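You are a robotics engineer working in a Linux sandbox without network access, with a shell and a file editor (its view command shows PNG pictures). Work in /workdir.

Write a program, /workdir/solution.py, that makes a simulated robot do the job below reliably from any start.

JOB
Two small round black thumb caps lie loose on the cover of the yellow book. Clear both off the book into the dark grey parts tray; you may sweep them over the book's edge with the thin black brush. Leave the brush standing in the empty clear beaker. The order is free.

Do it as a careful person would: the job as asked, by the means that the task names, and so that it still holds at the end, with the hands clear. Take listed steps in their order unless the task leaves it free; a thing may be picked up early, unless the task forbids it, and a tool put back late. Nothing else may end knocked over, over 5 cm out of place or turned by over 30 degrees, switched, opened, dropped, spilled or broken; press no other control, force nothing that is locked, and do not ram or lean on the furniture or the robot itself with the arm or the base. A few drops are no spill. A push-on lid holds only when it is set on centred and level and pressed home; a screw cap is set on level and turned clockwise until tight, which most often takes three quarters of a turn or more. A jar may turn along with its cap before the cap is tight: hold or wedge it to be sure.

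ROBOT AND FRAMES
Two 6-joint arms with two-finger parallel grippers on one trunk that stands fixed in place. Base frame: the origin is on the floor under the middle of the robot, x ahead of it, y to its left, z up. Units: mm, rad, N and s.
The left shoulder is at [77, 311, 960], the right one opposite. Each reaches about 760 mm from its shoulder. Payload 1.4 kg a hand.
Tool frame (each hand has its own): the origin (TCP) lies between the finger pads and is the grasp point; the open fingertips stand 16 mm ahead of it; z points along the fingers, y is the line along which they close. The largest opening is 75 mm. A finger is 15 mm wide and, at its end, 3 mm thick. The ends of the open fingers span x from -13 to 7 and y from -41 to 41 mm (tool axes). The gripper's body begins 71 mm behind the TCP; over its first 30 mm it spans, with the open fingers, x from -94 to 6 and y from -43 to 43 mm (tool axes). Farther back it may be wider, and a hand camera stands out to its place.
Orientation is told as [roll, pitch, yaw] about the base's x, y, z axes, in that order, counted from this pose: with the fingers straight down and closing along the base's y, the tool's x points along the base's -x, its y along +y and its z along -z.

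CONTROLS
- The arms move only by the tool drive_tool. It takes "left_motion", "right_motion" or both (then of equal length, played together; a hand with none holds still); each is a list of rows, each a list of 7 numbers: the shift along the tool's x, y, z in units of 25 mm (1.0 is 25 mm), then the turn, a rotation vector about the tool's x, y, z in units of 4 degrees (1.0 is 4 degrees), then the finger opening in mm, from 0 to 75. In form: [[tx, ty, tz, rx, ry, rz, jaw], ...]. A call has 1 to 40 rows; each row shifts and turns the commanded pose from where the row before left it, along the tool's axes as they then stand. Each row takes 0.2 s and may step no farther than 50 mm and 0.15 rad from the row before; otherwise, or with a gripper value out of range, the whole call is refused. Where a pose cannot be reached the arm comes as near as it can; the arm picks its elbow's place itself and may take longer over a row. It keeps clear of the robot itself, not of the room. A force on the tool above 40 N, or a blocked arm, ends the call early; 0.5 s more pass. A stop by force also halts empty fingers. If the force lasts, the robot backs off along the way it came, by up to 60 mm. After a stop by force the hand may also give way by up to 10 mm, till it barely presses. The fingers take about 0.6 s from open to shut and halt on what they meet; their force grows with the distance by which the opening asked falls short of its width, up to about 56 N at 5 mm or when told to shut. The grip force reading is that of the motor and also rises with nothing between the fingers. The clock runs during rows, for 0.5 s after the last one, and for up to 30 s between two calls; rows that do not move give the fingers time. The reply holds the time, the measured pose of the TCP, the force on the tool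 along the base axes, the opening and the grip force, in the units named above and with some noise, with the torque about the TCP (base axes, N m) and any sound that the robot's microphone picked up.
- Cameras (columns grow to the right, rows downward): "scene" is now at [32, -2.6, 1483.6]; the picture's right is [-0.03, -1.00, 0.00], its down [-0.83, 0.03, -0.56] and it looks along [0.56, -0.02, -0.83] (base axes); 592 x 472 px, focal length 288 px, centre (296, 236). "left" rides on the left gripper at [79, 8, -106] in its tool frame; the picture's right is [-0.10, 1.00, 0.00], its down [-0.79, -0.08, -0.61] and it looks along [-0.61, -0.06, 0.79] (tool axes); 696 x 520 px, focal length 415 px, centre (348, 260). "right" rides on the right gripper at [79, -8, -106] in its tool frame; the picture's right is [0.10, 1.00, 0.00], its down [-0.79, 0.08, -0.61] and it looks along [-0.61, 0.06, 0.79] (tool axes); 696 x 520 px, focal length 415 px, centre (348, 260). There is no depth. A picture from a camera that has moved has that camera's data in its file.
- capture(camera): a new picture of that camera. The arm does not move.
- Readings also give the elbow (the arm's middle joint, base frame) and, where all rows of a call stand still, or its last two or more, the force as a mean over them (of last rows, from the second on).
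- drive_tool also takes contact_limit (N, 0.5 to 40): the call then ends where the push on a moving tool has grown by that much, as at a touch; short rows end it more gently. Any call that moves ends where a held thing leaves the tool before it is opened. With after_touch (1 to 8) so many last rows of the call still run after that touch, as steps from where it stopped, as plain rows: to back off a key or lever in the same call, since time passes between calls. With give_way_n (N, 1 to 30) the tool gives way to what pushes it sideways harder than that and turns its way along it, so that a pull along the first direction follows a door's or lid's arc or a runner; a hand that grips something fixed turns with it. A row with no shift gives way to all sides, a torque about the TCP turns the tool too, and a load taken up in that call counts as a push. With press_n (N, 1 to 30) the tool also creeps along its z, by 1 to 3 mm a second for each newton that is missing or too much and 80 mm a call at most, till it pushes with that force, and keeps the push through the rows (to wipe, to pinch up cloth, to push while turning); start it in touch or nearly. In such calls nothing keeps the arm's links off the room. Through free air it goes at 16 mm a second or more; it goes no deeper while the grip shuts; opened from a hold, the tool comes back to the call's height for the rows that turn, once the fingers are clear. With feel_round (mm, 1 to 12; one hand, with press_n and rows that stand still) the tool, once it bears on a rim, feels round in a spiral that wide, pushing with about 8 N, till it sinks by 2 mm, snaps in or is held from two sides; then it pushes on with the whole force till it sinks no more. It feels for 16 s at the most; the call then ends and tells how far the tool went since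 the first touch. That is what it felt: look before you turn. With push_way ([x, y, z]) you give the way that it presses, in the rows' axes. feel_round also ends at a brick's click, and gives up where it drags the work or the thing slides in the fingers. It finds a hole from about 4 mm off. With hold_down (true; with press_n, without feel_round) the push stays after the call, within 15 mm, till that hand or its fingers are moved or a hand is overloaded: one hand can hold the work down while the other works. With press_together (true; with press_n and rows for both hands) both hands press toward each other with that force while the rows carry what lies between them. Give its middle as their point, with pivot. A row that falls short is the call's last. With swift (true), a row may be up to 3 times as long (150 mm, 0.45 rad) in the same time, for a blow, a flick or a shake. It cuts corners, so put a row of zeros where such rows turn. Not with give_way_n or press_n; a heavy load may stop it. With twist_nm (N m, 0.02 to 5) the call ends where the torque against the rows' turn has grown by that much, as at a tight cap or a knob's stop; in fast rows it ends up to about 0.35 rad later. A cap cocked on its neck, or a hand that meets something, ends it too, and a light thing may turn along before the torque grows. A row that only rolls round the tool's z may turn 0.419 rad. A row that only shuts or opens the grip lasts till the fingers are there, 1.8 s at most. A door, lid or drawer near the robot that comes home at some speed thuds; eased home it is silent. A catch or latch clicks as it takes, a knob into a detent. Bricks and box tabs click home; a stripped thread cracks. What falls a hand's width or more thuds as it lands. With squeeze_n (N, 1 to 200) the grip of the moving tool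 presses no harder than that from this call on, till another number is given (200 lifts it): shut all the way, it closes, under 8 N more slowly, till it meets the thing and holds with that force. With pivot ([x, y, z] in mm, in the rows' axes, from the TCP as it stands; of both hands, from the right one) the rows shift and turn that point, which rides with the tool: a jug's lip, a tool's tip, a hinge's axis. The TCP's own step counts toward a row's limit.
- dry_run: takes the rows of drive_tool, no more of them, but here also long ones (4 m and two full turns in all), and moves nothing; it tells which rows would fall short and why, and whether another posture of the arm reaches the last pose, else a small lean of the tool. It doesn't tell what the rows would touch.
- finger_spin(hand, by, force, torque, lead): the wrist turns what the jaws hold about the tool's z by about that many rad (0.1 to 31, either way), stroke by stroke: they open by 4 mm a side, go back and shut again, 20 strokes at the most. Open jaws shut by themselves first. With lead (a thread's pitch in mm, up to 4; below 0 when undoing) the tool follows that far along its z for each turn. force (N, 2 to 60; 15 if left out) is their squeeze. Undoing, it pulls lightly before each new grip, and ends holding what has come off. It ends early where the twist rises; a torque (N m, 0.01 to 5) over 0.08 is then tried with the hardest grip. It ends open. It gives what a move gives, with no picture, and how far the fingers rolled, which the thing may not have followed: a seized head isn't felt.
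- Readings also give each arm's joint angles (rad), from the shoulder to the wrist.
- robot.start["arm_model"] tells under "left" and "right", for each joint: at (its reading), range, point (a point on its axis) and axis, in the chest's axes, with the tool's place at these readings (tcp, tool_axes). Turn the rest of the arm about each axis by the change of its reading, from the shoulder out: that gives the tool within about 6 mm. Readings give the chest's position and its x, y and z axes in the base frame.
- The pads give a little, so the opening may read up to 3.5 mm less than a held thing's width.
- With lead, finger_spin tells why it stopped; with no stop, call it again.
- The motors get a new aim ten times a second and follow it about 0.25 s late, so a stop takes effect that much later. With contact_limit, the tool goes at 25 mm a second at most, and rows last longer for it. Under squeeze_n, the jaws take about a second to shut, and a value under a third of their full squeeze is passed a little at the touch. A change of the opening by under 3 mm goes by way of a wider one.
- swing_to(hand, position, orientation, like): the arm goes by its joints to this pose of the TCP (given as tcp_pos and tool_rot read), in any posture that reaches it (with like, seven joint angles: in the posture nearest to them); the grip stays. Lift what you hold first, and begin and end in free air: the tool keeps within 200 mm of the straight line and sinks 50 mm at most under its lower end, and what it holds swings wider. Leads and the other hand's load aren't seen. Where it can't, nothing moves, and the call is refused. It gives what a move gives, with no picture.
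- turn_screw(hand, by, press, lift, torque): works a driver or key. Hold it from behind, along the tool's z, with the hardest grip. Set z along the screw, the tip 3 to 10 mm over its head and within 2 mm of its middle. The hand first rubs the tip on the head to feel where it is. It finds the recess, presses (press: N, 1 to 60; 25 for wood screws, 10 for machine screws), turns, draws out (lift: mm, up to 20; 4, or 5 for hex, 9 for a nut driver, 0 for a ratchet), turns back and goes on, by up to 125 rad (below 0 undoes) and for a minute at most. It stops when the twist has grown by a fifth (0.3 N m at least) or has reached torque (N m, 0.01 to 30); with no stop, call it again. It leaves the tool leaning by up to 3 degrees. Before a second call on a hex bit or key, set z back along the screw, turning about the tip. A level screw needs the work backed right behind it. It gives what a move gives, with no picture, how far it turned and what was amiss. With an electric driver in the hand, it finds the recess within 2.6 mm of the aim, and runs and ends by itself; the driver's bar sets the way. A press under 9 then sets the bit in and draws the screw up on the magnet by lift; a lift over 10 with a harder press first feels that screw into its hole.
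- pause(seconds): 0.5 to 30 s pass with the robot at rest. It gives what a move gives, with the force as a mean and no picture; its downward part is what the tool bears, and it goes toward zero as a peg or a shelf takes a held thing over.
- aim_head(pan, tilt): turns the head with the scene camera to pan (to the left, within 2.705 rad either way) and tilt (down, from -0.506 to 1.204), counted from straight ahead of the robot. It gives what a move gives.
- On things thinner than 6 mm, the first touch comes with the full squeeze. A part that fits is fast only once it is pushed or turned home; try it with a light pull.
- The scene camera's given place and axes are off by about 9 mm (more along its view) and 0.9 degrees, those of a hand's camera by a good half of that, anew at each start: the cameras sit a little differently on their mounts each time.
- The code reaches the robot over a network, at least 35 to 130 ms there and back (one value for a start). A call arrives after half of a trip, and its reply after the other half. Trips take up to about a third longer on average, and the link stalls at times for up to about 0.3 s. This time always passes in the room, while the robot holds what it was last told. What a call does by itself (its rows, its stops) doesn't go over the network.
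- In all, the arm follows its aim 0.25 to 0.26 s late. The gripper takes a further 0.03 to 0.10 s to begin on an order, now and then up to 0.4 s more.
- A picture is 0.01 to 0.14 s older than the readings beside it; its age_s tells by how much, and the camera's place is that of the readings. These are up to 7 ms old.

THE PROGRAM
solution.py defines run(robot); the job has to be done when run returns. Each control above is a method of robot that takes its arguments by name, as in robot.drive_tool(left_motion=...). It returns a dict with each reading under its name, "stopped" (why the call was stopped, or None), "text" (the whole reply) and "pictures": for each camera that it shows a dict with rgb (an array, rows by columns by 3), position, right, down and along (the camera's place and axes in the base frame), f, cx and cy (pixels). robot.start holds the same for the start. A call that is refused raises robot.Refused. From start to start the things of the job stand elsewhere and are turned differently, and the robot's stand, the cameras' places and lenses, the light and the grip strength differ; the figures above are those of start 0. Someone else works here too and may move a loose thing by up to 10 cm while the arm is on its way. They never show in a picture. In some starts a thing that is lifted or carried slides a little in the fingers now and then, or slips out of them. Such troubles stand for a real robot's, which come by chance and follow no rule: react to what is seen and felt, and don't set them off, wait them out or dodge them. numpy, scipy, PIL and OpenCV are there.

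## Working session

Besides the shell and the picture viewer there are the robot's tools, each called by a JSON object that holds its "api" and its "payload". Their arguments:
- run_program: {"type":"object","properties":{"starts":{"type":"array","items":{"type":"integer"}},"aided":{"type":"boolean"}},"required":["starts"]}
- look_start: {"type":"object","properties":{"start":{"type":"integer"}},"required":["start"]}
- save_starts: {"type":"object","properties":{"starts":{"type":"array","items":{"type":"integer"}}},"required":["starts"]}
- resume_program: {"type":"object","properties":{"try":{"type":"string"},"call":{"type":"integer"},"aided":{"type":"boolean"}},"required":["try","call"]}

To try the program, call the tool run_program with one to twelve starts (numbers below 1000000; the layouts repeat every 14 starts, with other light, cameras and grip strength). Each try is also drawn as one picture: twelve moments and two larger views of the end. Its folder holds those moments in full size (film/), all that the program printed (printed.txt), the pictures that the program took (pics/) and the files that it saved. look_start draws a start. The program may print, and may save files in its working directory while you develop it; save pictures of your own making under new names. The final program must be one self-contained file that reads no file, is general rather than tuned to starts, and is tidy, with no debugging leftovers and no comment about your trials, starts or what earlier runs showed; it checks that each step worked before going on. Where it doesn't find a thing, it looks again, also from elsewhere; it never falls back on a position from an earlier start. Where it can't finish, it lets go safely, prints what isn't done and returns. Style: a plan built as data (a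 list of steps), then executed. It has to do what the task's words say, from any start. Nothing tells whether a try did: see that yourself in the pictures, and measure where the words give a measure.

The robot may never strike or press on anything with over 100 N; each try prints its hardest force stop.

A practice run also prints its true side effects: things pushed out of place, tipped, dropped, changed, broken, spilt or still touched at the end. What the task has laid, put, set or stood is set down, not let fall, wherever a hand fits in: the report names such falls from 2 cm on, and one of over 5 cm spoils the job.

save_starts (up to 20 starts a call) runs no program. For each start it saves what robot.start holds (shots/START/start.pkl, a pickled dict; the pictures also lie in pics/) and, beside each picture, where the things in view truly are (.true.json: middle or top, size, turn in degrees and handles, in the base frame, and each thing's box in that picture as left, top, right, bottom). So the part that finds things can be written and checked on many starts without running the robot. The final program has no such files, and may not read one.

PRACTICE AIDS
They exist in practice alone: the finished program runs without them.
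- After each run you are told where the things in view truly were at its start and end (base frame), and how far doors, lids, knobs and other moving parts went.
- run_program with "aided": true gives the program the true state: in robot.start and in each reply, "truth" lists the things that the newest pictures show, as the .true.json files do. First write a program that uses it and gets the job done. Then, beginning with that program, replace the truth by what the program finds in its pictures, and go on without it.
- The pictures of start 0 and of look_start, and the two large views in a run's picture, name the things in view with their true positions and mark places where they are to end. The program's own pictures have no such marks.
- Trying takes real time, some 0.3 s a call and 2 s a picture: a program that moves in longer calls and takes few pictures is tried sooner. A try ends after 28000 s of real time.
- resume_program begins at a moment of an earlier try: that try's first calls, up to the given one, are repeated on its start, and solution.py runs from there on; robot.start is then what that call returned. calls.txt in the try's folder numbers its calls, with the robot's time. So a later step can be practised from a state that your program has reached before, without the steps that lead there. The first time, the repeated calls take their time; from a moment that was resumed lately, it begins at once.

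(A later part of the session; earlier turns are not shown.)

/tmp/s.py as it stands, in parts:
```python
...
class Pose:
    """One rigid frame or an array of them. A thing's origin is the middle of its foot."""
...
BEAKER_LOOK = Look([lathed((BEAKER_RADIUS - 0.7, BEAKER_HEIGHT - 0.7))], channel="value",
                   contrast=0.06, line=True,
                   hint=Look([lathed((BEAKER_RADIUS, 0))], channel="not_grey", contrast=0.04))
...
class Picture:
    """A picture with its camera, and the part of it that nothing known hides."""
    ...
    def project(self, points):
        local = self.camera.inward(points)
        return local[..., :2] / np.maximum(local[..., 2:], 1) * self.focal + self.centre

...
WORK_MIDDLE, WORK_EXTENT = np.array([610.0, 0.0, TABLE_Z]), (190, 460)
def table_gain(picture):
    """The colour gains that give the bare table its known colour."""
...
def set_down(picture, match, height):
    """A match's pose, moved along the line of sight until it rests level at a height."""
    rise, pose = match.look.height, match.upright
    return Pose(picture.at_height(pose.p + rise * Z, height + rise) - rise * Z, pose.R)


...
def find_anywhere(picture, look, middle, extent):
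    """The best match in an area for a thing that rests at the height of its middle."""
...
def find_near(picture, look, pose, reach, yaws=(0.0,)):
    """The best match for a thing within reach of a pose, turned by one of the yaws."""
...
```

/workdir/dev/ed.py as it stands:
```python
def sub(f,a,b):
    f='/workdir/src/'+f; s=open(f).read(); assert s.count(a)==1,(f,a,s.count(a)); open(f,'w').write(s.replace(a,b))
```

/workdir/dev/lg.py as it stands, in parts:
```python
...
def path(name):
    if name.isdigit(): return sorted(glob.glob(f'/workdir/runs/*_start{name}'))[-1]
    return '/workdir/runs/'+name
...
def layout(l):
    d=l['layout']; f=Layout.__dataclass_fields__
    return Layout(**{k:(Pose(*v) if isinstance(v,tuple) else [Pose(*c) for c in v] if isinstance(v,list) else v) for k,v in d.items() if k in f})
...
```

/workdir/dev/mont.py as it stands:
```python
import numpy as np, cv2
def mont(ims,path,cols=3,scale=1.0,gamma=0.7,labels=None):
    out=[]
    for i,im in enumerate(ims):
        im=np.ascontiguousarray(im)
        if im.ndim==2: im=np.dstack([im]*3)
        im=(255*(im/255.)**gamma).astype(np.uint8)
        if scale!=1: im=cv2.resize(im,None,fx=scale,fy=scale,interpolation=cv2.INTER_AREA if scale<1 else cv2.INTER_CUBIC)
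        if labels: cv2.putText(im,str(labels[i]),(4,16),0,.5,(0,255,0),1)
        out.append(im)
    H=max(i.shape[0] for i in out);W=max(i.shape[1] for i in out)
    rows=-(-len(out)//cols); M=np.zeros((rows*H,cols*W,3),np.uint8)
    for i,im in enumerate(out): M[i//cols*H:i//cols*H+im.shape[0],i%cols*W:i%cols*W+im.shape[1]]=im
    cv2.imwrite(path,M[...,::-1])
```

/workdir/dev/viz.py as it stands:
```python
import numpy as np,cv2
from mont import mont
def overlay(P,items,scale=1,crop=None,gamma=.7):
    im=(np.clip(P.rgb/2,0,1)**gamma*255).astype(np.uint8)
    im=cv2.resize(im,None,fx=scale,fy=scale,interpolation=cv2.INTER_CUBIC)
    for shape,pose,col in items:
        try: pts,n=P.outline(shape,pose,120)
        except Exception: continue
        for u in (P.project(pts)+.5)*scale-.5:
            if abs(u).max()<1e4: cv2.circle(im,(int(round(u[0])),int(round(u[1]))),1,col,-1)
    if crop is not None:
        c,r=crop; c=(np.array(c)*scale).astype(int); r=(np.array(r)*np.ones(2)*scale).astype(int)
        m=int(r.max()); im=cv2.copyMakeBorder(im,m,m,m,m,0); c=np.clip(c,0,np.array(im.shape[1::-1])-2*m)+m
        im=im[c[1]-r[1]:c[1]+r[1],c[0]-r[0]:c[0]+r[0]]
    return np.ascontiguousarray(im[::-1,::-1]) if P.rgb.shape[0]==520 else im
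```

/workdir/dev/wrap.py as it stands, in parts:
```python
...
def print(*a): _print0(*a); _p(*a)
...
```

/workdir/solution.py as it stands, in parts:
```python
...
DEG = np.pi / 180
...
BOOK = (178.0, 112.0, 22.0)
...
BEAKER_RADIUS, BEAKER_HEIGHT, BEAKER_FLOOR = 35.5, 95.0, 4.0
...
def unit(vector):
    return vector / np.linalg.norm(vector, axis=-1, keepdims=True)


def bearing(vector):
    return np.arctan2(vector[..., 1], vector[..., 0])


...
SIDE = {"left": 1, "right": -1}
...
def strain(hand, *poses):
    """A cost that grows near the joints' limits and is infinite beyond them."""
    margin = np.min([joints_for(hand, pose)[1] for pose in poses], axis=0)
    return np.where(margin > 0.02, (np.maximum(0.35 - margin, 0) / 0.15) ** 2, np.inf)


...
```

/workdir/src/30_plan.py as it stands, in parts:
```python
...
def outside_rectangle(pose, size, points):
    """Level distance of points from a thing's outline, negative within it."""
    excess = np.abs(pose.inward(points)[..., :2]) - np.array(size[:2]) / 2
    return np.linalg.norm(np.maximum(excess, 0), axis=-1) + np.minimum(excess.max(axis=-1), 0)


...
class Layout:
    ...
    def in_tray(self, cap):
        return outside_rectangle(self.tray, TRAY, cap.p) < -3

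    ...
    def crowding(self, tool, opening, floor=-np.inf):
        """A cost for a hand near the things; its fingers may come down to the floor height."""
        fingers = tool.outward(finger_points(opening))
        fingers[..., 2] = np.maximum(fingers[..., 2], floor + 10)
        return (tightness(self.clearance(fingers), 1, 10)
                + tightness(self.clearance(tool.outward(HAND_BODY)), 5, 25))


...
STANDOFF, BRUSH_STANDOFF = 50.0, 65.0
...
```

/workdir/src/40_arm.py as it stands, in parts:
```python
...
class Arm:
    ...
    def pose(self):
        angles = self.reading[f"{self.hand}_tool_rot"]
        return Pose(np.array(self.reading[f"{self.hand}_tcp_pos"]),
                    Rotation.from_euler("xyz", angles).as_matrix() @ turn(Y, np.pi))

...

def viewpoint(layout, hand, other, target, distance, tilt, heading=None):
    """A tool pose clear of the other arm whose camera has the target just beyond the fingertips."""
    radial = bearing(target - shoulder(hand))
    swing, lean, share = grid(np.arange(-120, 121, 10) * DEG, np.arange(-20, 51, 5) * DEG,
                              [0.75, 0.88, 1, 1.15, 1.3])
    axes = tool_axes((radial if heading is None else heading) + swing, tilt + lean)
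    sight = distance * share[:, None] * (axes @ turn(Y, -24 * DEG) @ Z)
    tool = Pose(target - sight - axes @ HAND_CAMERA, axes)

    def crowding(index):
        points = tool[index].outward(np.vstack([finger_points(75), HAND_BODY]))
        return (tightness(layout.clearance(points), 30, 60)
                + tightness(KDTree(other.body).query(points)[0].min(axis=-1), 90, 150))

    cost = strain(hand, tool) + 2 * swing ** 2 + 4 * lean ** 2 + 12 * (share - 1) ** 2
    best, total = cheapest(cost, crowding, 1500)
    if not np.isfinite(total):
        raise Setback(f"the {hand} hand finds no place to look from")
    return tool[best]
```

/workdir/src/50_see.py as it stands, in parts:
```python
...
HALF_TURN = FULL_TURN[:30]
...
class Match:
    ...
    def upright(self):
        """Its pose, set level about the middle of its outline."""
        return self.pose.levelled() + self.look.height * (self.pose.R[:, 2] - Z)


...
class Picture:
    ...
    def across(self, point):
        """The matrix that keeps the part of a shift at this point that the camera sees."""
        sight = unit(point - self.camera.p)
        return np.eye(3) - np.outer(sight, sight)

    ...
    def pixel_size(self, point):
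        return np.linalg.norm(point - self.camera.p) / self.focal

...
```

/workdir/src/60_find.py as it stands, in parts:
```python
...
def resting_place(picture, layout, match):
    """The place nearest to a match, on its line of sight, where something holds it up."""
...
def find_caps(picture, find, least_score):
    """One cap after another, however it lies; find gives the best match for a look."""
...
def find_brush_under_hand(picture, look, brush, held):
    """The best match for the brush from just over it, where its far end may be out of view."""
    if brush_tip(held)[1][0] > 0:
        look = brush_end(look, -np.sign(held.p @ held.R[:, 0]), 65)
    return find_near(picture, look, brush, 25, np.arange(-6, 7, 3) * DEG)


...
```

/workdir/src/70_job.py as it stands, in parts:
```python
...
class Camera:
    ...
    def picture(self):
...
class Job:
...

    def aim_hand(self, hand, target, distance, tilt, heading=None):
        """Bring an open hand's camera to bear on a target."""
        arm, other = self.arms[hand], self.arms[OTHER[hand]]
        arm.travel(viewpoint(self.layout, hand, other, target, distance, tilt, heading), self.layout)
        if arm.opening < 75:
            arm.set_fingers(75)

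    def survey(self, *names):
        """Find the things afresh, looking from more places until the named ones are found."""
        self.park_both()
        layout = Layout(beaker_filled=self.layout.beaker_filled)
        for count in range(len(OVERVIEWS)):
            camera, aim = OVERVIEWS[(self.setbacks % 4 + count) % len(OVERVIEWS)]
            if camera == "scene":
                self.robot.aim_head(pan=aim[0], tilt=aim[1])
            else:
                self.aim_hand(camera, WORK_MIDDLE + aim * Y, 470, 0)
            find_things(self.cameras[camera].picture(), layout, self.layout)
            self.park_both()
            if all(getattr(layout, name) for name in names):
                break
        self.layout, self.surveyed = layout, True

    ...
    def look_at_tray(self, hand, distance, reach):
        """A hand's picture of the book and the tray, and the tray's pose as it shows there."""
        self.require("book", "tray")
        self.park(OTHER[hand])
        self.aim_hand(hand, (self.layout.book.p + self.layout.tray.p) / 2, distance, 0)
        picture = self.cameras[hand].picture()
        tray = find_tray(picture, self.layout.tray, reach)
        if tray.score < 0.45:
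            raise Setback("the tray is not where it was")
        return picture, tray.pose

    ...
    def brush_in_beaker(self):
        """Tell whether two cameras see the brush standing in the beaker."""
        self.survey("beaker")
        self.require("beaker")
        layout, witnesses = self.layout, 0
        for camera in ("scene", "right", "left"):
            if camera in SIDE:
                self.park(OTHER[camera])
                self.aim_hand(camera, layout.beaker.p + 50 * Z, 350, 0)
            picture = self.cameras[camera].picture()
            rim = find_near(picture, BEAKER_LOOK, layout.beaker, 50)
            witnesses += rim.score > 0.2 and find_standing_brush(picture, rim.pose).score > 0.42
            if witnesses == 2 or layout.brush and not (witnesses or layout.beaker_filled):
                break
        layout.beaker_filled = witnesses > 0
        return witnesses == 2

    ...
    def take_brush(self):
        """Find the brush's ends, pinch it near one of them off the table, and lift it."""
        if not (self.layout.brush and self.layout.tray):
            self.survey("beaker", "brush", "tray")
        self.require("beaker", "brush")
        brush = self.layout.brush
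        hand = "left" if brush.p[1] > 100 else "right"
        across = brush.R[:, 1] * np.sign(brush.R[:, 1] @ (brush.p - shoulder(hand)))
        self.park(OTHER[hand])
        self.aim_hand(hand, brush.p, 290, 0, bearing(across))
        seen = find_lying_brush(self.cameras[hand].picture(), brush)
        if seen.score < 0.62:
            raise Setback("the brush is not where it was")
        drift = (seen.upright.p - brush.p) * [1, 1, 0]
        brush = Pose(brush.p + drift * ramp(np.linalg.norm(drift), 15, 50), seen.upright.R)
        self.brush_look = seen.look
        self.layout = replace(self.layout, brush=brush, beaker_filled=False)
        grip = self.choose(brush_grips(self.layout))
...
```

```bash
cd /workdir && awk 'length>100 {print FILENAME":"FNR": "$0}' src/*.py; cat src/*.py > /tmp/s.py; python3 -m pyflakes /tmp/s.py 2>&1 | head; python3 - <<'E'
import ast,re,collections
s=open('/tmp/s.py').read(); t=ast.parse(s)
words=collections.Counter(re.findall(r'\w+',s))
names=set()
for n in ast.walk(t):
    if isinstance(n,(ast.FunctionDef,ast.ClassDef)): names.add(n.name)
    if isinstance(n,ast.Name) and isinstance(n.ctx,ast.Store): names.add(n.id)
    if isinstance(n,ast.Attribute) and isinstance(n.ctx,ast.Store): names.add(n.attr)
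    if isinstance(n,ast.alias): names.add(n.asname or n.name)
print('once:',[n for n in names if words[n]==1])
for f in ast.walk(t):
    if isinstance(f,ast.FunctionDef):
        used={n.id for n in ast.walk(f) if isinstance(n,ast.Name) and isinstance(n.ctx,ast.Load)}
        st={n.id for n in ast.walk(f) if isinstance(n,ast.Name) and isinstance(n.ctx,ast.Store)}|{a.arg for a in f.args.args}
        if st-used-{'_','self'}: print(f.name,st-used)
E
```

```text
src/30_plan.py:136:     return min((way for way in ways if np.isfinite(way.cost)), key=lambda way: way.cost, default=None)
src/30_plan.py:193:     shifts = STANDOFF * Z - np.outer(back, unit(place.R[:, 2] * [1, 1, 0] - place.R[:, 0] * [1, 1, 0]))
src/30_plan.py:266:             cost = (strain(hand, tool, tool + push, tool + STANDOFF * Z) + swing ** 2 + 4 * tilt ** 2
src/30_plan.py:267:                     + sum(others.crowding(tool + share * push, 0, brush.p[2]) for share in (0, 0.5, 1)))
src/40_arm.py:61:             rows += np.column_stack([steps.p / 25, Rotation.from_matrix(steps.R).as_rotvec() / (4 * DEG),
src/50_see.py:54: NOTEBOOK_LOOK = Look([block(*NOTEBOOK[:2], NOTEBOOK[2] - 1, NOTEBOOK[2])], HALF_TURN, "not_green", 0.5)
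src/50_see.py:153:         disc = cv2.getStructuringElement(cv2.MORPH_ELLIPSE, [int(22 / self.pixel_size(point)) | 1] * 2)
src/60_find.py:126:         for match in find_caps(view, partial(find_anywhere, view, middle=middle, extent=extent), 0.55):
src/60_find.py:129:                     and abs(place.p[2] - match.pose.p[2]) < off_height and not layout.in_tray(place)):
src/60_find.py:190:             miss = drift - picture.across(rim.pose.p + BEAKER_HEIGHT * Z) @ (rim.upright.p - beaker.p)
src/70_job.py:88:         arm.travel(viewpoint(self.layout, hand, other, target, distance, tilt, heading), self.layout)
src/70_job.py:345:         seen = find_brush_under_hand(picture, seen.look, grip.thing + (seen.pose.p - brush.p) / 2, held)
src/70_job.py:373:                 self.aim_hand(OTHER[arm.hand], self.layout.beaker.p, 450, 0, SIDE[arm.hand] * 60 * DEG)
python3.13: No module named pyflakes
once: ['__add__', 'run', '__sub__', '__matmul__', '__getitem__']
```

```bash
cd /workdir && cp -r src src_bak_022 && ./py - <<'E'
from ed import sub
P,A,S,F,J='30_plan.py','40_arm.py','50_see.py','60_find.py','70_job.py'
sub(P,'''    return min((way for way in ways if np.isfinite(way.cost)), key=lambda way: way.cost, default=None)
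''','''    possible = (way for way in ways if np.isfinite(way.cost))
    return min(possible, key=lambda way: way.cost, default=None)
''')
sub(P,'np.outer(back, unit(place.R[:, 2] * [1, 1, 0] - place.R[:, 0] * [1, 1, 0]))','np.outer(back, unit(place.R @ (Z - X) * [1, 1, 0]))')
sub(P,'''            cost = (strain(hand, tool, tool + push, tool + STANDOFF * Z) + swing ** 2 + 4 * tilt ** 2
                    + sum(others.crowding(tool + share * push, 0, brush.p[2]) for share in (0, 0.5, 1)))
''','''            stages = [tool + share * push for share in (0, 0.5, 1)]
            cost = (strain(hand, tool + STANDOFF * Z, *stages) + swing ** 2 + 4 * tilt ** 2
                    + sum(others.crowding(stage, 0, brush.p[2]) for stage in stages))
''')
sub(A,'''            rows += np.column_stack([steps.p / 25, Rotation.from_matrix(steps.R).as_rotvec() / (4 * DEG),
                                     np.full(len(steps.p), self.opening)]).tolist()
''','''            turns = Rotation.from_matrix(steps.R).as_rotvec()
            rows += np.column_stack([steps.p / 25, turns / (4 * DEG),
                                     np.full(len(turns), self.opening)]).tolist()
''')
sub(A,'def viewpoint(layout, hand, other, target, distance, tilt, heading=None):','def viewpoint(layout, hand, other, target, distance, heading):')
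sub(A,'+ swing, tilt + lean)\n    sight','+ swing, lean)\n    sight')
sub(S,'''NOTEBOOK[2])], HALF_TURN, "not_green", 0.5)''','''NOTEBOOK[2])], HALF_TURN,
                     "not_green", 0.5)''')
sub(S,'''        disc = cv2.getStructuringElement(cv2.MORPH_ELLIPSE, [int(22 / self.pixel_size(point)) | 1] * 2)
''','''        width = int(22 / self.pixel_size(point)) | 1
        disc = cv2.getStructuringElement(cv2.MORPH_ELLIPSE, (width, width))
''')
sub(F,'''        for match in find_caps(view, partial(find_anywhere, view, middle=middle, extent=extent), 0.55):
            place = resting_place(view, layout, match)
            if (outside_rectangle(book, BOOK, place.p) < off_book and place.p[0] < tray.p[0] + 75
                    and abs(place.p[2] - match.pose.p[2]) < off_height and not layout.in_tray(place)):
''','''        find = partial(find_anywhere, view, middle=middle, extent=extent)
        for match in find_caps(view, find, 0.55):
            place = resting_place(view, layout, match)
            if (outside_rectangle(book, BOOK, place.p) < off_book
                    and abs(place.p[2] - match.pose.p[2]) < off_height
                    and place.p[0] < tray.p[0] + 75 and not layout.in_tray(place)):
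''')
sub(F,'''            miss = drift - picture.across(rim.pose.p + BEAKER_HEIGHT * Z) @ (rim.upright.p - beaker.p)
''','''            mouth = rim.pose.p + BEAKER_HEIGHT * Z
            miss = drift - picture.across(mouth) @ (rim.upright.p - beaker.p)
''')
sub(J,'def aim_hand(self, hand, target, distance, tilt, heading=None):','def aim_hand(self, hand, target, distance, heading=None):')
sub(J,'other, target, distance, tilt, heading), self.layout)','other, target, distance, heading), self.layout)')
sub(J,'WORK_MIDDLE + aim * Y, 470, 0)','WORK_MIDDLE + aim * Y, 470)')
sub(J,'/ 2, distance, 0)','/ 2, distance)')
sub(J,'50 * Z, 350, 0)','50 * Z, 350)')
sub(J,'brush.p, 290, 0, bearing(across))','brush.p, 290, bearing(across))')
sub(J,'self.layout.beaker.p, 450, 0, SIDE','self.layout.beaker.p, 450, SIDE')
sub(J,'''        seen = find_brush_under_hand(picture, seen.look, grip.thing + (seen.pose.p - brush.p) / 2, held)
''','''        seen = find_brush_under_hand(picture, seen.look, brush + (seen.pose.p - brush.p) / 2, held)
''')
E
grep -n "aim_hand(" src/*.py; awk 'length>100 {print FILENAME":"FNR": "$0}' src/*.py; ./mk; cat src/*.py > solution.py && python3 -c "import solution" && wc -l solution.py && grep -n -i -E "truth|pickle|open\(|debug|start [0-9]|trial" solution.py; md5sum solution.py
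```

```text
src/70_job.py:85:    def aim_hand(self, hand, target, distance, heading=None):
src/70_job.py:101:                self.aim_hand(camera, WORK_MIDDLE + aim * Y, 470)
src/70_job.py:117:        self.aim_hand(hand, (self.layout.book.p + self.layout.tray.p) / 2, distance)
src/70_job.py:296:                self.aim_hand(camera, layout.beaker.p + 50 * Z, 350)
src/70_job.py:327:        self.aim_hand(hand, brush.p, 290, bearing(across))
src/70_job.py:373:                self.aim_hand(OTHER[arm.hand], self.layout.beaker.p, 450, SIDE[arm.hand] * 60 * DEG)
1520 solution.py
00aad06390308f009a67b256de813ef6  solution.py
```

{"api": "run_program", "payload": {"starts": [300,301,302,303,304,305,306,307,308,309,310,311]}}

```text
start 300: the program ran to its end; ended at 222 s after 100 calls; force stops 0; side effects: none; picture: runs/023_start300/film.png
truly, at the start (base frame, mm): thumb cap middle [573.0, 162.0, 794.0], turned 26.0 degrees; grey parts tray top [630.0, 76.0, 764.0], turned 0.0 degrees; thumb cap middle [610.0, 208.0, 794.0], turned 90.0 degrees; antistatic brush middle [506.0, -134.0, 758.0], turned -105.0 degrees; beaker top [674.0, -256.0, 754.0], turned -78.0 degrees; lab beaker middle [674.0, -254.0, 797.0], turned -78.0 degrees; parts tray middle [630.0, 76.0, 771.0], turned 0.0 degrees
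truly, at the end (base frame, mm): thumb cap middle [649.0, 70.0, 773.0], turned 19.0 degrees; grey parts tray top [630.0, 76.0, 764.0], turned 0.0 degrees; thumb cap middle [610.0, 73.0, 773.0], turned 78.0 degrees; antistatic brush middle [656.0, -262.0, 815.0], turned -156.0 degrees; beaker top [674.0, -256.0, 754.0], turned -78.0 degrees
truly, parts that move: thumb stick turns from 0 (shut) to 20 (open) degrees: -0 at the start, -0 to -0 on the way, -0 at the end; ribbon cable turns from 0 (shut) to 50 (open) degrees: 0.1 at the start, 0.1 to 0.1 on the way, 0.1 at the end; ribbon loop turns from 0 (shut) to 50 (open) degrees: -0 at the start, -0 to -0 on the way, -0 at the end; tweezer leg turns from 0 (shut) to 4 (open) degrees: -0 at the start, -0 to -0 on the way, -0 at the end; thumb stick turns from 0 (shut) to 20 (open) degrees: -0 at the start, -0 to -0 on the way, -0 at the end; thumb stick turns from 0 (shut) to 20 (open) degrees: -0 at the start, -0 to -0 on the way, -0 at the end; flex contact pad turns from 0 (shut) to 50 (open) degrees: 1.5 at the start, 1.5 to 1.5 on the way, 1.5 at the end; flex tail turns from 0 (shut) to 50 (open) degrees: -0 at the start, -0 to -0 on the way, -0 at the end
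Done: cameras calibrated
Done: head camera in line with the hands
Done: both thumb caps in the tray
Done: brush standing in the beaker
Done: hands clear

start 301: the program ran to its end; ended at 233 s after 107 calls; force stops 0; side effects: none; picture: runs/023_start301/film.png
truly, at the start (base frame, mm): thumb cap middle [465.0, 177.0, 794.0], turned 18.0 degrees; grey parts tray top [580.0, 76.0, 764.0], turned 0.0 degrees; thumb cap middle [536.0, 144.0, 794.0], turned -75.0 degrees; antistatic brush middle [496.0, -135.0, 758.0], turned 40.0 degrees; beaker top [634.0, -50.0, 754.0], turned 74.0 degrees; lab beaker middle [633.0, -52.0, 797.0], turned 74.0 degrees; parts tray middle [580.0, 76.0, 771.0], turned 0.0 degrees
truly, at the end (base frame, mm): thumb cap middle [599.0, 69.0, 773.0], turned 10.0 degrees; grey parts tray top [580.0, 76.0, 764.0], turned 0.0 degrees; thumb cap middle [560.0, 68.0, 773.0], turned -81.0 degrees; antistatic brush middle [635.0, -46.0, 817.0], turned 57.0 degrees; beaker top [634.0, -50.0, 754.0], turned 74.0 degrees; paperback middle [534.0, 174.0, 774.0], turned 171.0 degrees
truly, parts that move: thumb stick turns from 0 (shut) to 20 (open) degrees: -0 at the start, -0 to -0 on the way, -0 at the end; tweezer leg turns from 0 (shut) to 4 (open) degrees: -0 at the start, -0 to -0 on the way, -0 at the end; flex contact pad turns from 0 (shut) to 50 (open) degrees: 1.5 at the start, 1.5 to 1.5 on the way, 1.5 at the end; thumb stick turns from 0 (shut) to 20 (open) degrees: -0 at the start, -0 to -0 on the way, -0 at the end; thumb stick turns from 0 (shut) to 20 (open) degrees: -0 at the start, -0 to -0 on the way, -0 at the end; ribbon cable turns from 0 (shut) to 50 (open) degrees: 0.1 at the start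, 0.1 to 0.1 on the way, 0.1 at the end; ribbon loop turns from 0 (shut) to 50 (open) degrees: -0 at the start, -0 to -0 on the way, -0 at the end; swivel cap turns from 0 (shut) to 360 (open) degrees: -0 at the start, -0 to -0 on the way, -0 at the end
Setback on the way to 'both thumb caps in the tray': the cap is not where it was
Done: cameras calibrated
Done: head camera in line with the hands
Done: both thumb caps in the tray
Done: brush standing in the beaker
Done: hands clear

start 302: the program ran to its end; ended at 217 s after 96 calls; force stops 0; side effects: none; picture: runs/023_start302/film.png
truly, at the start (base frame, mm): thumb cap middle [465.0, 191.0, 794.0], turned -164.0 degrees; grey parts tray top [580.0, 76.0, 764.0], turned 0.0 degrees; thumb cap middle [590.0, 167.0, 794.0], turned -60.0 degrees; antistatic brush middle [492.0, -197.0, 758.0], turned 83.0 degrees; beaker top [577.0, -128.0, 754.0], turned 142.0 degrees; paperback middle [534.0, 174.0, 774.0], turned 170.0 degrees; notebook middle [550.0, 150.0, 756.0], turned 0.0 degrees; parts tray middle [580.0, 76.0, 771.0], turned 0.0 degrees; lab beaker middle [578.0, -129.0, 797.0], turned 142.0 degrees
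truly, at the end (base frame, mm): thumb cap middle [597.0, 64.0, 773.0], turned -174.0 degrees; grey parts tray top [580.0, 76.0, 764.0], turned 0.0 degrees; thumb cap middle [559.0, 75.0, 773.0], turned -69.0 degrees; antistatic brush middle [557.0, -131.0, 820.0], turned -18.0 degrees; beaker top [577.0, -128.0, 754.0], turned 142.0 degrees; paperback middle [534.0, 174.0, 774.0], turned 171.0 degrees
truly, parts that move: thumb stick turns from 0 (shut) to 20 (open) degrees: -0 at the start, -0 to -0 on the way, -0 at the end; ribbon cable turns from 0 (shut) to 50 (open) degrees: 0.1 at the start, 0.1 to 0.1 on the way, 0.1 at the end; ribbon loop turns from 0 (shut) to 50 (open) degrees: -0 at the start, -0 to -0 on the way, -0 at the end; tweezer leg turns from 0 (shut) to 4 (open) degrees: -0 at the start, -0 to -0 on the way, -0 at the end; thumb stick turns from 0 (shut) to 20 (open) degrees: -0 at the start, -0 to -0 on the way, -0 at the end; thumb stick turns from 0 (shut) to 20 (open) degrees: -0 at the start, -0 to -0 on the way, -0 at the end; flex contact pad turns from 0 (shut) to 50 (open) degrees: 1.5 at the start, 1.5 to 1.5 on the way, 1.5 at the end; flex tail turns from 0 (shut) to 50 (open) degrees: -0 at the start, -0 to -0 on the way, -0 at the end
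Done: cameras calibrated
Done: head camera in line with the hands
Done: both thumb caps in the tray
Done: brush standing in the beaker
Done: hands clear

start 303: the program ran to its end; ended at 274 s after 118 calls; force stops 0; side effects: none; picture: runs/023_start303/film.png
truly, at the start (base frame, mm): thumb cap middle [588.0, 85.0, 794.0], turned -17.0 degrees; grey parts tray top [630.0, 26.0, 764.0], turned 0.0 degrees; thumb cap middle [521.0, 74.0, 794.0], turned -60.0 degrees; antistatic brush middle [523.0, -100.0, 758.0], turned 167.0 degrees; beaker top [633.0, -249.0, 754.0], turned -95.0 degrees; paperback middle [584.0, 124.0, 774.0], turned 174.0 degrees; notebook middle [600.0, 100.0, 756.0], turned 0.0 degrees; parts tray middle [630.0, 26.0, 771.0], turned 0.0 degrees; lab beaker middle [633.0, -247.0, 797.0], turned -95.0 degrees
truly, at the end (base frame, mm): thumb cap middle [612.0, 16.0, 773.0], turned -22.0 degrees; grey parts tray top [631.0, 27.0, 764.0], turned 0.0 degrees; thumb cap middle [652.0, 34.0, 773.0], turned -64.0 degrees; antistatic brush middle [620.0, -266.0, 816.0], turned -139.0 degrees; beaker top [633.0, -249.0, 754.0], turned -95.0 degrees
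truly, parts that move: thumb stick turns from 0 (shut) to 20 (open) degrees: -0 at the start, -0 to -0 on the way, -0 at the end; ribbon cable turns from 0 (shut) to 50 (open) degrees: 0.1 at the start, 0.1 to 0.1 on the way, 0.1 at the end; ribbon loop turns from 0 (shut) to 50 (open) degrees: -0 at the start, -0 to -0 on the way, -0 at the end; tweezer leg turns from 0 (shut) to 4 (open) degrees: -0 at the start, -0 to -0 on the way, -0 at the end; flex contact pad turns from 0 (shut) to 50 (open) degrees: 1.5 at the start, 1.5 to 1.5 on the way, 1.5 at the end; flex cable turns from 0 (shut) to 50 (open) degrees: -0 at the start, -0 to -0 on the way, -0 at the end; thumb stick turns from 0 (shut) to 20 (open) degrees: -0 at the start, -0 to -0 on the way, -0 at the end; thumb stick turns from 0 (shut) to 20 (open) degrees: -0 at the start, -0 to -0 on the way, -0 at the end
Setback on the way to 'both thumb caps in the tray': the cap is not where it was
Done: cameras calibrated
Done: head camera in line with the hands
Done: both thumb caps in the tray
Done: brush standing in the beaker
Done: hands clear

start 304: the program ran to its end; ended at 219 s after 100 calls; force stops 0; side effects: none; picture: runs/023_start304/film.png
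truly, at the start (base frame, mm): thumb cap middle [500.0, 89.0, 794.0], turned 60.0 degrees; grey parts tray top [580.0, 26.0, 764.0], turned 0.0 degrees; thumb cap middle [570.0, 118.0, 794.0], turned 167.0 degrees; antistatic brush middle [476.0, -147.0, 758.0], turned 163.0 degrees; beaker top [595.0, -203.0, 754.0], turned -176.0 degrees; lab beaker middle [597.0, -203.0, 797.0], turned -176.0 degrees; parts tray middle [580.0, 26.0, 771.0], turned 0.0 degrees; paperback middle [534.0, 124.0, 774.0], turned 172.0 degrees; notebook middle [550.0, 100.0, 756.0], turned 0.0 degrees
truly, at the end (base frame, mm): thumb cap middle [600.0, 18.0, 773.0], turned 58.0 degrees; grey parts tray top [580.0, 26.0, 764.0], turned 0.0 degrees; thumb cap middle [562.0, 16.0, 773.0], turned 155.0 degrees; antistatic brush middle [592.0, -200.0, 817.0], turned 130.0 degrees; beaker top [595.0, -203.0, 754.0], turned -176.0 degrees
truly, parts that move: thumb stick turns from 0 (shut) to 20 (open) degrees: -0 at the start, -0 to -0 on the way, -0 at the end; ribbon cable turns from 0 (shut) to 50 (open) degrees: 0.1 at the start, 0.1 to 0.1 on the way, 0.1 at the end; ribbon loop turns from 0 (shut) to 50 (open) degrees: -0 at the start, -0 to -0 on the way, -0 at the end; tweezer leg turns from 0 (shut) to 4 (open) degrees: -0 at the start, -0 to -0 on the way, -0 at the end; thumb stick turns from 0 (shut) to 20 (open) degrees: -0 at the start, -0 to -0 on the way, -0 at the end; thumb stick turns from 0 (shut) to 20 (open) degrees: -0 at the start, -0 to -0 on the way, -0 at the end; flex contact pad turns from 0 (shut) to 50 (open) degrees: 1.5 at the start, 1.5 to 1.5 on the way, 1.5 at the end; swivel cap turns from 0 (shut) to 360 (open) degrees: -0 at the start, -0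 to -0 on the way, -0 at the end
Done: cameras calibrated
Done: head camera in line with the hands
Done: both thumb caps in the tray
Done: brush standing in the beaker
Done: hands clear

start 305: the program ran to its end; ended at 852 s after 267 calls; force stops 0; side effects: none; picture: runs/023_start305/film.png
truly, at the start (base frame, mm): thumb cap middle [522.0, 62.0, 794.0], turned 68.0 degrees; grey parts tray top [630.0, -24.0, 764.0], turned 0.0 degrees; thumb cap middle [601.0, 98.0, 794.0], turned -125.0 degrees; antistatic brush middle [530.0, -262.0, 758.0], turned -83.0 degrees; beaker top [682.0, -248.0, 754.0], turned -179.0 degrees; lab beaker middle [684.0, -248.0, 797.0], turned -179.0 degrees; parts tray middle [630.0, -24.0, 771.0], turned 0.0 degrees; paperback middle [584.0, 74.0, 774.0], turned 170.0 degrees; notebook middle [600.0, 50.0, 756.0], turned 0.0 degrees
truly, at the end (base frame, mm): thumb cap middle [610.0, -18.0, 773.0], turned 80.0 degrees; grey parts tray top [630.0, -24.0, 764.0], turned 0.0 degrees; thumb cap middle [638.0, -31.0, 773.0], turned -85.0 degrees; antistatic brush middle [684.0, -245.0, 817.0], turned 82.0 degrees; beaker top [682.0, -248.0, 754.0], turned -179.0 degrees
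truly, parts that move: thumb stick turns from 0 (shut) to 20 (open) degrees: -0 at the start, -0 to -0 on the way, -0 at the end; ribbon cable turns from 0 (shut) to 50 (open) degrees: 0.1 at the start, 0.1 to 0.1 on the way, 0.1 at the end; tweezer leg turns from 0 (shut) to 4 (open) degrees: -0 at the start, -0 to -0 on the way, -0 at the end; thumb stick turns from 0 (shut) to 20 (open) degrees: -0 at the start, -0 to -0 on the way, -0 at the end; thumb stick turns from 0 (shut) to 20 (open) degrees: -0 at the start, -0 to -0 on the way, -0 at the end; ribbon loop turns from 0 (shut) to 50 (open) degrees: -0 at the start, -0 to -0 on the way, -0 at the end; flex contact pad turns from 0 (shut) to 50 (open) degrees: 1.5 at the start, 1.5 to 1.5 on the way, 1.5 at the end; flex tail turns from 0 (shut) to 50 (open) degrees: -0 at the start, -0 to -0 on the way, -0 at the end
Setback on the way to 'both thumb caps in the tray': the cap is not where it was
Setback on the way to 'brush standing in the beaker': no beaker in sight
Setback on the way to 'brush standing in the beaker': no beaker in sight
Setback on the way to 'brush standing in the beaker': no beaker in sight
Setback on the way to 'brush standing in the beaker': no beaker in sight
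Setback on the way to 'brush standing in the beaker': no beaker in sight
Setback on the way to 'brush standing in the beaker': no beaker in sight
Setback on the way to 'brush standing in the beaker': no beaker in sight
Setback on the way to 'brush standing in the beaker': no beaker in sight
Setback on the way to 'brush standing in the beaker': no beaker in sight
Done: cameras calibrated
Done: head camera in line with the hands
Done: both thumb caps in the tray
NOT done: brush standing in the beaker
Done: hands clear

start 306: the program ran to its end; ended at 238 s after 108 calls; force stops 0; side effects: none; picture: runs/023_start306/film.png
truly, at the start (base frame, mm): thumb cap middle [533.0, 43.0, 794.0], turned -114.0 degrees; grey parts tray top [630.0, -24.0, 764.0], turned 0.0 degrees; thumb cap middle [648.0, 121.0, 794.0], turned 118.0 degrees; antistatic brush middle [549.0, -309.0, 758.0], turned -116.0 degrees; beaker top [591.0, -158.0, 754.0], turned 110.0 degrees; paperback middle [584.0, 74.0, 774.0], turned 170.0 degrees; notebook middle [600.0, 50.0, 756.0], turned 0.0 degrees; lab beaker middle [592.0, -160.0, 797.0], turned 110.0 degrees; parts tray middle [630.0, -24.0, 771.0], turned 0.0 degrees
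truly, at the end (base frame, mm): thumb cap middle [660.0, -19.0, 773.0], turned -126.0 degrees; grey parts tray top [631.0, -23.0, 764.0], turned 0.0 degrees; thumb cap middle [609.0, -27.0, 773.0], turned 114.0 degrees; antistatic brush middle [594.0, -155.0, 817.0], turned 26.0 degrees; beaker top [591.0, -158.0, 754.0], turned 110.0 degrees
truly, parts that move: thumb stick turns from 0 (shut) to 20 (open) degrees: -0 at the start, -0 to -0 on the way, -0 at the end; ribbon cable turns from 0 (shut) to 50 (open) degrees: 0.1 at the start, 0.1 to 0.1 on the way, 0.1 at the end; ribbon loop turns from 0 (shut) to 50 (open) degrees: -0 at the start, -0 to -0 on the way, -0 at the end; thumb stick turns from 0 (shut) to 20 (open) degrees: -0 at the start, -0 to -0 on the way, -0 at the end; flex contact pad turns from 0 (shut) to 50 (open) degrees: 1.5 at the start, 1.5 to 1.5 on the way, 1.5 at the end; thumb stick turns from 0 (shut) to 20 (open) degrees: -0 at the start, -0 to -0 on the way, -0 at the end; tweezer leg turns from 0 (shut) to 4 (open) degrees: -0 at the start, -0 to -0 on the way, -0 at the end; flex tail turns from 0 (shut) to 50 (open) degrees: -0 at the start, -0 to -0 on the way, -0 at the end
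Done: cameras calibrated
Done: head camera in line with the hands
Done: both thumb caps in the tray
Done: brush standing in the beaker
Done: hands clear

start 307: the program ran to its end; ended at 240 s after 113 calls; force stops 0; side effects: none; picture: runs/023_start307/film.png
truly, at the start (base frame, mm): thumb cap middle [593.0, 113.0, 794.0], turned -168.0 degrees; grey parts tray top [630.0, 26.0, 764.0], turned 0.0 degrees; thumb cap middle [640.0, 130.0, 794.0], turned -29.0 degrees; antistatic brush middle [578.0, -74.0, 758.0], turned -167.0 degrees; beaker top [613.0, -279.0, 754.0], turned -130.0 degrees; paperback middle [584.0, 124.0, 774.0], turned 171.0 degrees; notebook middle [600.0, 100.0, 756.0], turned 0.0 degrees; parts tray middle [630.0, 26.0, 771.0], turned 0.0 degrees; lab beaker middle [614.0, -278.0, 797.0], turned -130.0 degrees
truly, at the end (base frame, mm): thumb cap middle [642.0, 21.0, 773.0], turned -175.0 degrees; grey parts tray top [630.0, 26.0, 764.0], turned 0.0 degrees; thumb cap middle [605.0, 36.0, 773.0], turned -38.0 degrees; antistatic brush middle [603.0, -295.0, 815.0], turned -120.0 degrees; beaker top [613.0, -279.0, 754.0], turned -130.0 degrees; lab beaker middle [614.0, -278.0, 797.0], turned -130.0 degrees
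truly, parts that move: thumb stick turns from 0 (shut) to 20 (open) degrees: -0 at the start, -0 to -0 on the way, -0 at the end; ribbon loop turns from 0 (shut) to 50 (open) degrees: -0 at the start, -0 to -0 on the way, -0 at the end; tweezer leg turns from 0 (shut) to 4 (open) degrees: -0 at the start, -0 to -0 on the way, -0 at the end; thumb stick turns from 0 (shut) to 20 (open) degrees: -0 at the start, -0 to -0 on the way, -0 at the end; thumb stick turns from 0 (shut) to 20 (open) degrees: -0 at the start, -0 to -0 on the way, -0 at the end; ribbon cable turns from 0 (shut) to 50 (open) degrees: 0.1 at the start, 0.1 to 0.1 on the way, 0.1 at the end; flex contact pad turns from 0 (shut) to 50 (open) degrees: 1.5 at the start, 1.5 to 1.5 on the way, 1.5 at the end; flex tail turns from 0 (shut) to 50 (open) degrees: -0 at the start, -0 to -0 on the way, -0 at the end
Done: cameras calibrated
Done: head camera in line with the hands
Done: both thumb caps in the tray
Done: brush standing in the beaker
Done: hands clear

start 308: the program ran to its end; ended at 208 s after 91 calls; force stops 0; side effects: none; picture: runs/023_start308/film.png
truly, at the start (base frame, mm): thumb cap middle [630.0, 139.0, 794.0], turned -145.0 degrees; grey parts tray top [680.0, 26.0, 764.0], turned 0.0 degrees; thumb cap middle [689.0, 104.0, 794.0], turned 140.0 degrees; antistatic brush middle [534.0, -116.0, 758.0], turned -63.0 degrees; beaker top [710.0, -121.0, 754.0], turned -128.0 degrees; paperback middle [634.0, 124.0, 774.0], turned 171.0 degrees; notebook middle [650.0, 100.0, 756.0], turned 0.0 degrees; lab beaker middle [711.0, -120.0, 797.0], turned -128.0 degrees; parts tray middle [680.0, 26.0, 771.0], turned 0.0 degrees
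truly, at the end (base frame, mm): thumb cap middle [677.0, 16.0, 773.0], turned -133.0 degrees; grey parts tray top [680.0, 26.0, 764.0], turned 0.0 degrees; thumb cap middle [655.0, 35.0, 773.0], turned 163.0 degrees; antistatic brush middle [715.0, -122.0, 817.0], turned 9.0 degrees; beaker top [711.0, -121.0, 754.0], turned -128.0 degrees
truly, parts that move: tweezer leg turns from 0 (shut) to 4 (open) degrees: -0 at the start, -0 to -0 on the way, -0 at the end; swivel cap turns from 0 (shut) to 360 (open) degrees: -0 at the start, -0 to -0 on the way, -0 at the end; thumb stick turns from 0 (shut) to 20 (open) degrees: -0 at the start, -0 to -0 on the way, -0 at the end; ribbon cable turns from 0 (shut) to 50 (open) degrees: 0.1 at the start, 0.1 to 0.1 on the way, 0.1 at the end; ribbon loop turns from 0 (shut) to 50 (open) degrees: -0 at the start, -0 to -0 on the way, -0 at the end; flex contact pad turns from 0 (shut) to 50 (open) degrees: 1.5 at the start, 1.5 to 1.5 on the way, 1.5 at the end; thumb stick turns from 0 (shut) to 20 (open) degrees: -0 at the start, -0 to -0 on the way, -0 at the end; thumb stick turns from 0 (shut) to 20 (open) degrees: -0 at the start, -0 to -0 on the way, -0 at the end
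Done: cameras calibrated
Done: head camera in line with the hands
Done: both thumb caps in the tray
Done: brush standing in the beaker
Done: hands clear

start 309: the program ran to its end; ended at 254 s after 110 calls; force stops 0; side effects: none; picture: runs/023_start309/film.png
truly, at the start (base frame, mm): thumb cap middle [636.0, 226.0, 794.0], turned 77.0 degrees; grey parts tray top [630.0, 76.0, 764.0], turned 0.0 degrees; thumb cap middle [585.0, 133.0, 794.0], turned 49.0 degrees; antistatic brush middle [532.0, -89.0, 758.0], turned -157.0 degrees; beaker top [638.0, -258.0, 754.0], turned -98.0 degrees; lab beaker middle [638.0, -256.0, 797.0], turned -98.0 degrees; parts tray middle [630.0, 76.0, 771.0], turned 0.0 degrees
truly, at the end (base frame, mm): thumb cap middle [648.0, 65.0, 773.0], turned 95.0 degrees; grey parts tray top [630.0, 76.0, 764.0], turned 0.0 degrees; thumb cap middle [611.0, 73.0, 773.0], turned 46.0 degrees; antistatic brush middle [624.0, -273.0, 816.0], turned -128.0 degrees; beaker top [638.0, -258.0, 754.0], turned -98.0 degrees
truly, parts that move: thumb stick turns from 0 (shut) to 20 (open) degrees: -0 at the start, -0 to -0 on the way, -0 at the end; ribbon cable turns from 0 (shut) to 50 (open) degrees: 0.1 at the start, 0.1 to 0.1 on the way, 0.1 at the end; ribbon loop turns from 0 (shut) to 50 (open) degrees: -0 at the start, -0 to -0 on the way, -0 at the end; tweezer leg turns from 0 (shut) to 4 (open) degrees: -0 at the start, -0 to -0 on the way, -0 at the end; thumb stick turns from 0 (shut) to 20 (open) degrees: -0 at the start, -0 to -0 on the way, -0 at the end; thumb stick turns from 0 (shut) to 20 (open) degrees: -0 at the start, -0 to -0 on the way, -0 at the end; flex contact pad turns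 from 0 (shut) to 50 (open) degrees: 1.5 at the start, 1.5 to 1.5 on the way, 1.5 at the end; flex tail turns from 0 (shut) to 50 (open) degrees: -0 at the start, -0 to -0 on the way, -0 at the end
Setback on the way to 'both thumb caps in the tray': the cap is not where it was
Done: cameras calibrated
Done: head camera in line with the hands
Done: both thumb caps in the tray
Done: brush standing in the beaker
Done: hands clear

start 310: the program ran to its end; ended at 269 s after 125 calls; force stops 0; side effects: none; picture: runs/023_start310/film.png
truly, at the start (base frame, mm): thumb cap middle [622.0, 102.0, 794.0], turned 179.0 degrees; grey parts tray top [680.0, 26.0, 764.0], turned 0.0 degrees; thumb cap middle [593.0, 148.0, 794.0], turned -34.0 degrees; antistatic brush middle [671.0, -112.0, 758.0], turned 174.0 degrees; beaker top [618.0, -259.0, 754.0], turned -180.0 degrees; paperback middle [634.0, 124.0, 774.0], turned 170.0 degrees; notebook middle [650.0, 100.0, 756.0], turned 0.0 degrees; lab beaker middle [620.0, -259.0, 797.0], turned -180.0 degrees; parts tray middle [680.0, 26.0, 771.0], turned 0.0 degrees
truly, at the end (base frame, mm): thumb cap middle [681.0, 17.0, 773.0], turned -164.0 degrees; grey parts tray top [681.0, 26.0, 764.0], turned 0.0 degrees; thumb cap middle [649.0, 28.0, 773.0], turned -24.0 degrees; antistatic brush middle [608.0, -275.0, 815.0], turned -134.0 degrees; beaker top [618.0, -259.0, 754.0], turned -179.0 degrees; lab beaker middle [620.0, -259.0, 797.0], turned -179.0 degrees
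truly, parts that move: thumb stick turns from 0 (shut) to 20 (open) degrees: -0 at the start, -0 to -0 on the way, -0 at the end; tweezer leg turns from 0 (shut) to 4 (open) degrees: -0 at the start, -0 to -0 on the way, -0 at the end; thumb stick turns from 0 (shut) to 20 (open) degrees: -0 at the start, -0 to -0 on the way, -0 at the end; swivel cap turns from 0 (shut) to 360 (open) degrees: -0 at the start, -0 to -0 on the way, -0 at the end; flex contact pad turns from 0 (shut) to 50 (open) degrees: 1.5 at the start, 1.5 to 1.5 on the way, 1.5 at the end; ribbon cable turns from 0 (shut) to 50 (open) degrees: 0.1 at the start, 0.1 to 0.1 on the way, 0.1 at the end; ribbon loop turns from 0 (shut) to 50 (open) degrees: -0 at the start, -0 to -0 on the way, -0 at the end; flex tail turns from 0 (shut) to 50 (open) degrees: -0 at the start, -0 to -0 on the way, -0 at the end
Setback on the way to 'brush standing in the beaker': the fingers missed
Done: cameras calibrated
Done: head camera in line with the hands
Done: both thumb caps in the tray
Done: brush standing in the beaker
Done: hands clear

start 311: the program ran to its end; ended at 225 s after 101 calls; force stops 0; side effects: none; picture: runs/023_start311/film.png
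truly, at the start (base frame, mm): thumb cap middle [601.0, 156.0, 794.0], turned 17.0 degrees; grey parts tray top [630.0, 26.0, 764.0], turned 0.0 degrees; thumb cap middle [646.0, 124.0, 794.0], turned -85.0 degrees; antistatic brush middle [517.0, -214.0, 758.0], turned 140.0 degrees; beaker top [667.0, -104.0, 754.0], turned -87.0 degrees; paperback middle [584.0, 124.0, 774.0], turned 169.0 degrees; notebook middle [600.0, 100.0, 756.0], turned 0.0 degrees; parts tray middle [630.0, 26.0, 771.0], turned 0.0 degrees; lab beaker middle [667.0, -102.0, 797.0], turned -87.0 degrees
truly, at the end (base frame, mm): thumb cap middle [639.0, 8.0, 773.0], turned 34.0 degrees; grey parts tray top [630.0, 26.0, 764.0], turned 0.0 degrees; thumb cap middle [610.0, 31.0, 773.0], turned -83.0 degrees; antistatic brush middle [651.0, -115.0, 815.0], turned -147.0 degrees; beaker top [667.0, -104.0, 754.0], turned -87.0 degrees
truly, parts that move: thumb stick turns from 0 (shut) to 20 (open) degrees: -0 at the start, -0 to -0 on the way, -0 at the end; tweezer leg turns from 0 (shut) to 4 (open) degrees: -0 at the start, -0 to -0 on the way, -0 at the end; thumb stick turns from 0 (shut) to 20 (open) degrees: -0 at the start, -0 to -0 on the way, -0 at the end; thumb stick turns from 0 (shut) to 20 (open) degrees: -0 at the start, -0 to -0 on the way, -0 at the end; ribbon cable turns from 0 (shut) to 50 (open) degrees: 0.1 at the start, 0.1 to 0.1 on the way, 0.1 at the end; ribbon loop turns from 0 (shut) to 50 (open) degrees: -0 at the start, -0 to -0 on the way, -0 at the end; flex contact pad turns from 0 (shut) to 50 (open) degrees: 1.5 at the start, 1.5 to 1.5 on the way, 1.5 at the end; swivel cap turns from 0 (shut) to 360 (open) degrees: -0 at the start, -0 to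 -0 on the way, -0 at the end
Done: cameras calibrated
Done: head camera in line with the hands
Done: both thumb caps in the tray
Done: brush standing in the beaker
Done: hands clear
```

```bash
cd /workdir && cp solution.py solution_023.py && ls runs/023_start305/pics/*.png | sed 's/.*\///; s/.png//' | tr '\n' ' ' | cut -c1-900; echo; cat runs/023_start305/pics/007_scene.json | tr -d ' \n'; echo; grep -n -E "aim_head" runs/023_start305/calls.txt | head -14 | cut -c1-100
```

```text
000_left 000_right 000_scene 003_left 004_right 005_scene 007_scene 010_right 014_left 018_scene 021_scene 023_scene 025_scene 027_right 031_left 035_left 040_right 043_right 050_scene 053_scene 055_right 060_left 063_left 065_left 070_left 082_left 085_left 087_left 094_left 096_left 101_left 111_left 115_scene 116_scene 118_right 121_right 135_scene 136_left 139_scene 140_left 142_scene 143_left 152_scene 154_scene 156_scene 158_right 162_left 166_scene 168_scene 170_scene 172_right 176_left 180_scene 182_scene 184_scene 186_right 190_left 193_scene 195_scene 197_scene 199_scene 201_scene 203_scene 205_scene 207_right 210_left 214_scene 216_scene 218_scene 220_right 223_left 227_scene 229_scene 231_scene 233_right 236_left 240_scene 242_scene 244_scene 246_right 249_left 253_scene 255_scene 257_scene 259_scene 261_scene 263_scene 265_scene 267_right 270_left 274_scene 276_scene 278_sce

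{"position":[56.9,-10.2,1532.7],"right":[-0.0984,-0.9951,0.0],"down":[-0.4343,0.0429,-0.8998],"along":[0.8954,-0.0885,-0.4364],"f":235.5,"cx":296.0,"cy":236.0,"age_s":0.028}
2:2 3.8 s aim_head
6:6 6.0 s aim_head
14:14 33.1 s aim_head
16:16 39.2 s aim_head
18:18 41.4 s aim_head
20:20 43.4 s aim_head
39:39 90.7 s aim_head
41:41 97.2 s aim_head
92:92 195.5 s aim_head
125:125 273.9 s aim_head
127:127 280.2 s aim_head
129:129 286.4 s aim_head
137:137 327.9 s aim_head
139:139 332.4 s aim_head
```

```bash
cd /workdir && cat > dev/raw.py <<'E'
from lg import *
import json
def shot(run,name):
    c=json.load(open(f'{path(run)}/pics/{name}.json')); c={k:np.array(v) if isinstance(v,list) else v for k,v in c.items()}
    c['rgb']=cv2.imread(f'{path(run)}/pics/{name}.png')[...,::-1]; return c
def rawpic(run,name):
    cam=name.split('_')[1]; first={'left':'003_left','right':'004_right','scene':'005_scene'}[cam]
    g=np.full(3,1/128); g=g*table_gain(Picture(shot(run,first),g,np.zeros(3)))
    P=Picture(shot(run,name),g,np.zeros(3)); P.wobble=0 if cam=='scene' else 3.5*DEG
    return P
E
./py - <<'E'
from raw import *
ims=[];lab=[]
for n in '007_scene 018_scene 021_scene 023_scene 025_scene 027_right 152_scene 154_scene 156_scene 158_right 162_left 166_scene'.split():
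    P=rawpic('305',n); m=find_anywhere(P,BEAKER_LOOK,WORK_MIDDLE,WORK_EXTENT); k=find_near(P,BEAKER_LOOK,Pose(np.array([682,-248,750.])),40)
    print(n,round(m.score,2),set_down(P,m,750).p,round(k.score,2),set_down(P,k,750).p)
    c=P.project(np.array([[682,-248,800.]]))[0]; r=int(110/P.pixel_size(np.array([682,-248,800.])))
    im=cv2.getRectSubPix(np.ascontiguousarray(shot('305',n)['rgb']),(2*r,2*r),tuple(map(float,c))); ims.append(cv2.resize(im,(270,270),interpolation=cv2.INTER_CUBIC)[...,::-1])
cv2.imwrite('v.png',np.vstack([np.hstack(ims[i:i+4]) for i in (0,4,8)]))
E
```

```text
007_scene 0.33 [ 679.1 -240.8  750. ] 0.41 [ 678.7 -242.7  750. ]
018_scene 0.31 [ 740.8 -207.8  750. ] 0.3 [ 678.9 -240.4  750. ]
021_scene 0.35 [ 676.4 -240.8  750. ] 0.34 [ 676.3 -240.6  750. ]
023_scene 0.38 [ 676.2 -248.5  750. ] 0.38 [ 676.2 -248.4  750. ]
025_scene 0.35 [807.3  -9.  750. ] 0.46 [ 669.9 -239.1  750. ]
027_right 0.34 [ 655.4 -264.2  750. ] 0.34 [ 655.5 -264.3  750. ]
152_scene 0.32 [818.8  -5.3 750. ] 0.21 [ 675.4 -269.5  750. ]
154_scene 0.3 [817.2 -18.5 750. ] 0.27 [ 683. -260.  750.]
156_scene 0.29 [805.9  -8.6 750. ] 0.2 [ 672.7 -248.   750. ]
158_right 0.27 [ 780.8 -196.8  750. ] 0.29 [ 655.1 -263.8  750. ]
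162_left 0.27 [799.4 -67.2 750. ] 0.38 [ 651.5 -202.3  750. ]
166_scene 0.33 [822.  -11.8 750. ] 0.23 [ 680.9 -246.1  750. ]
```

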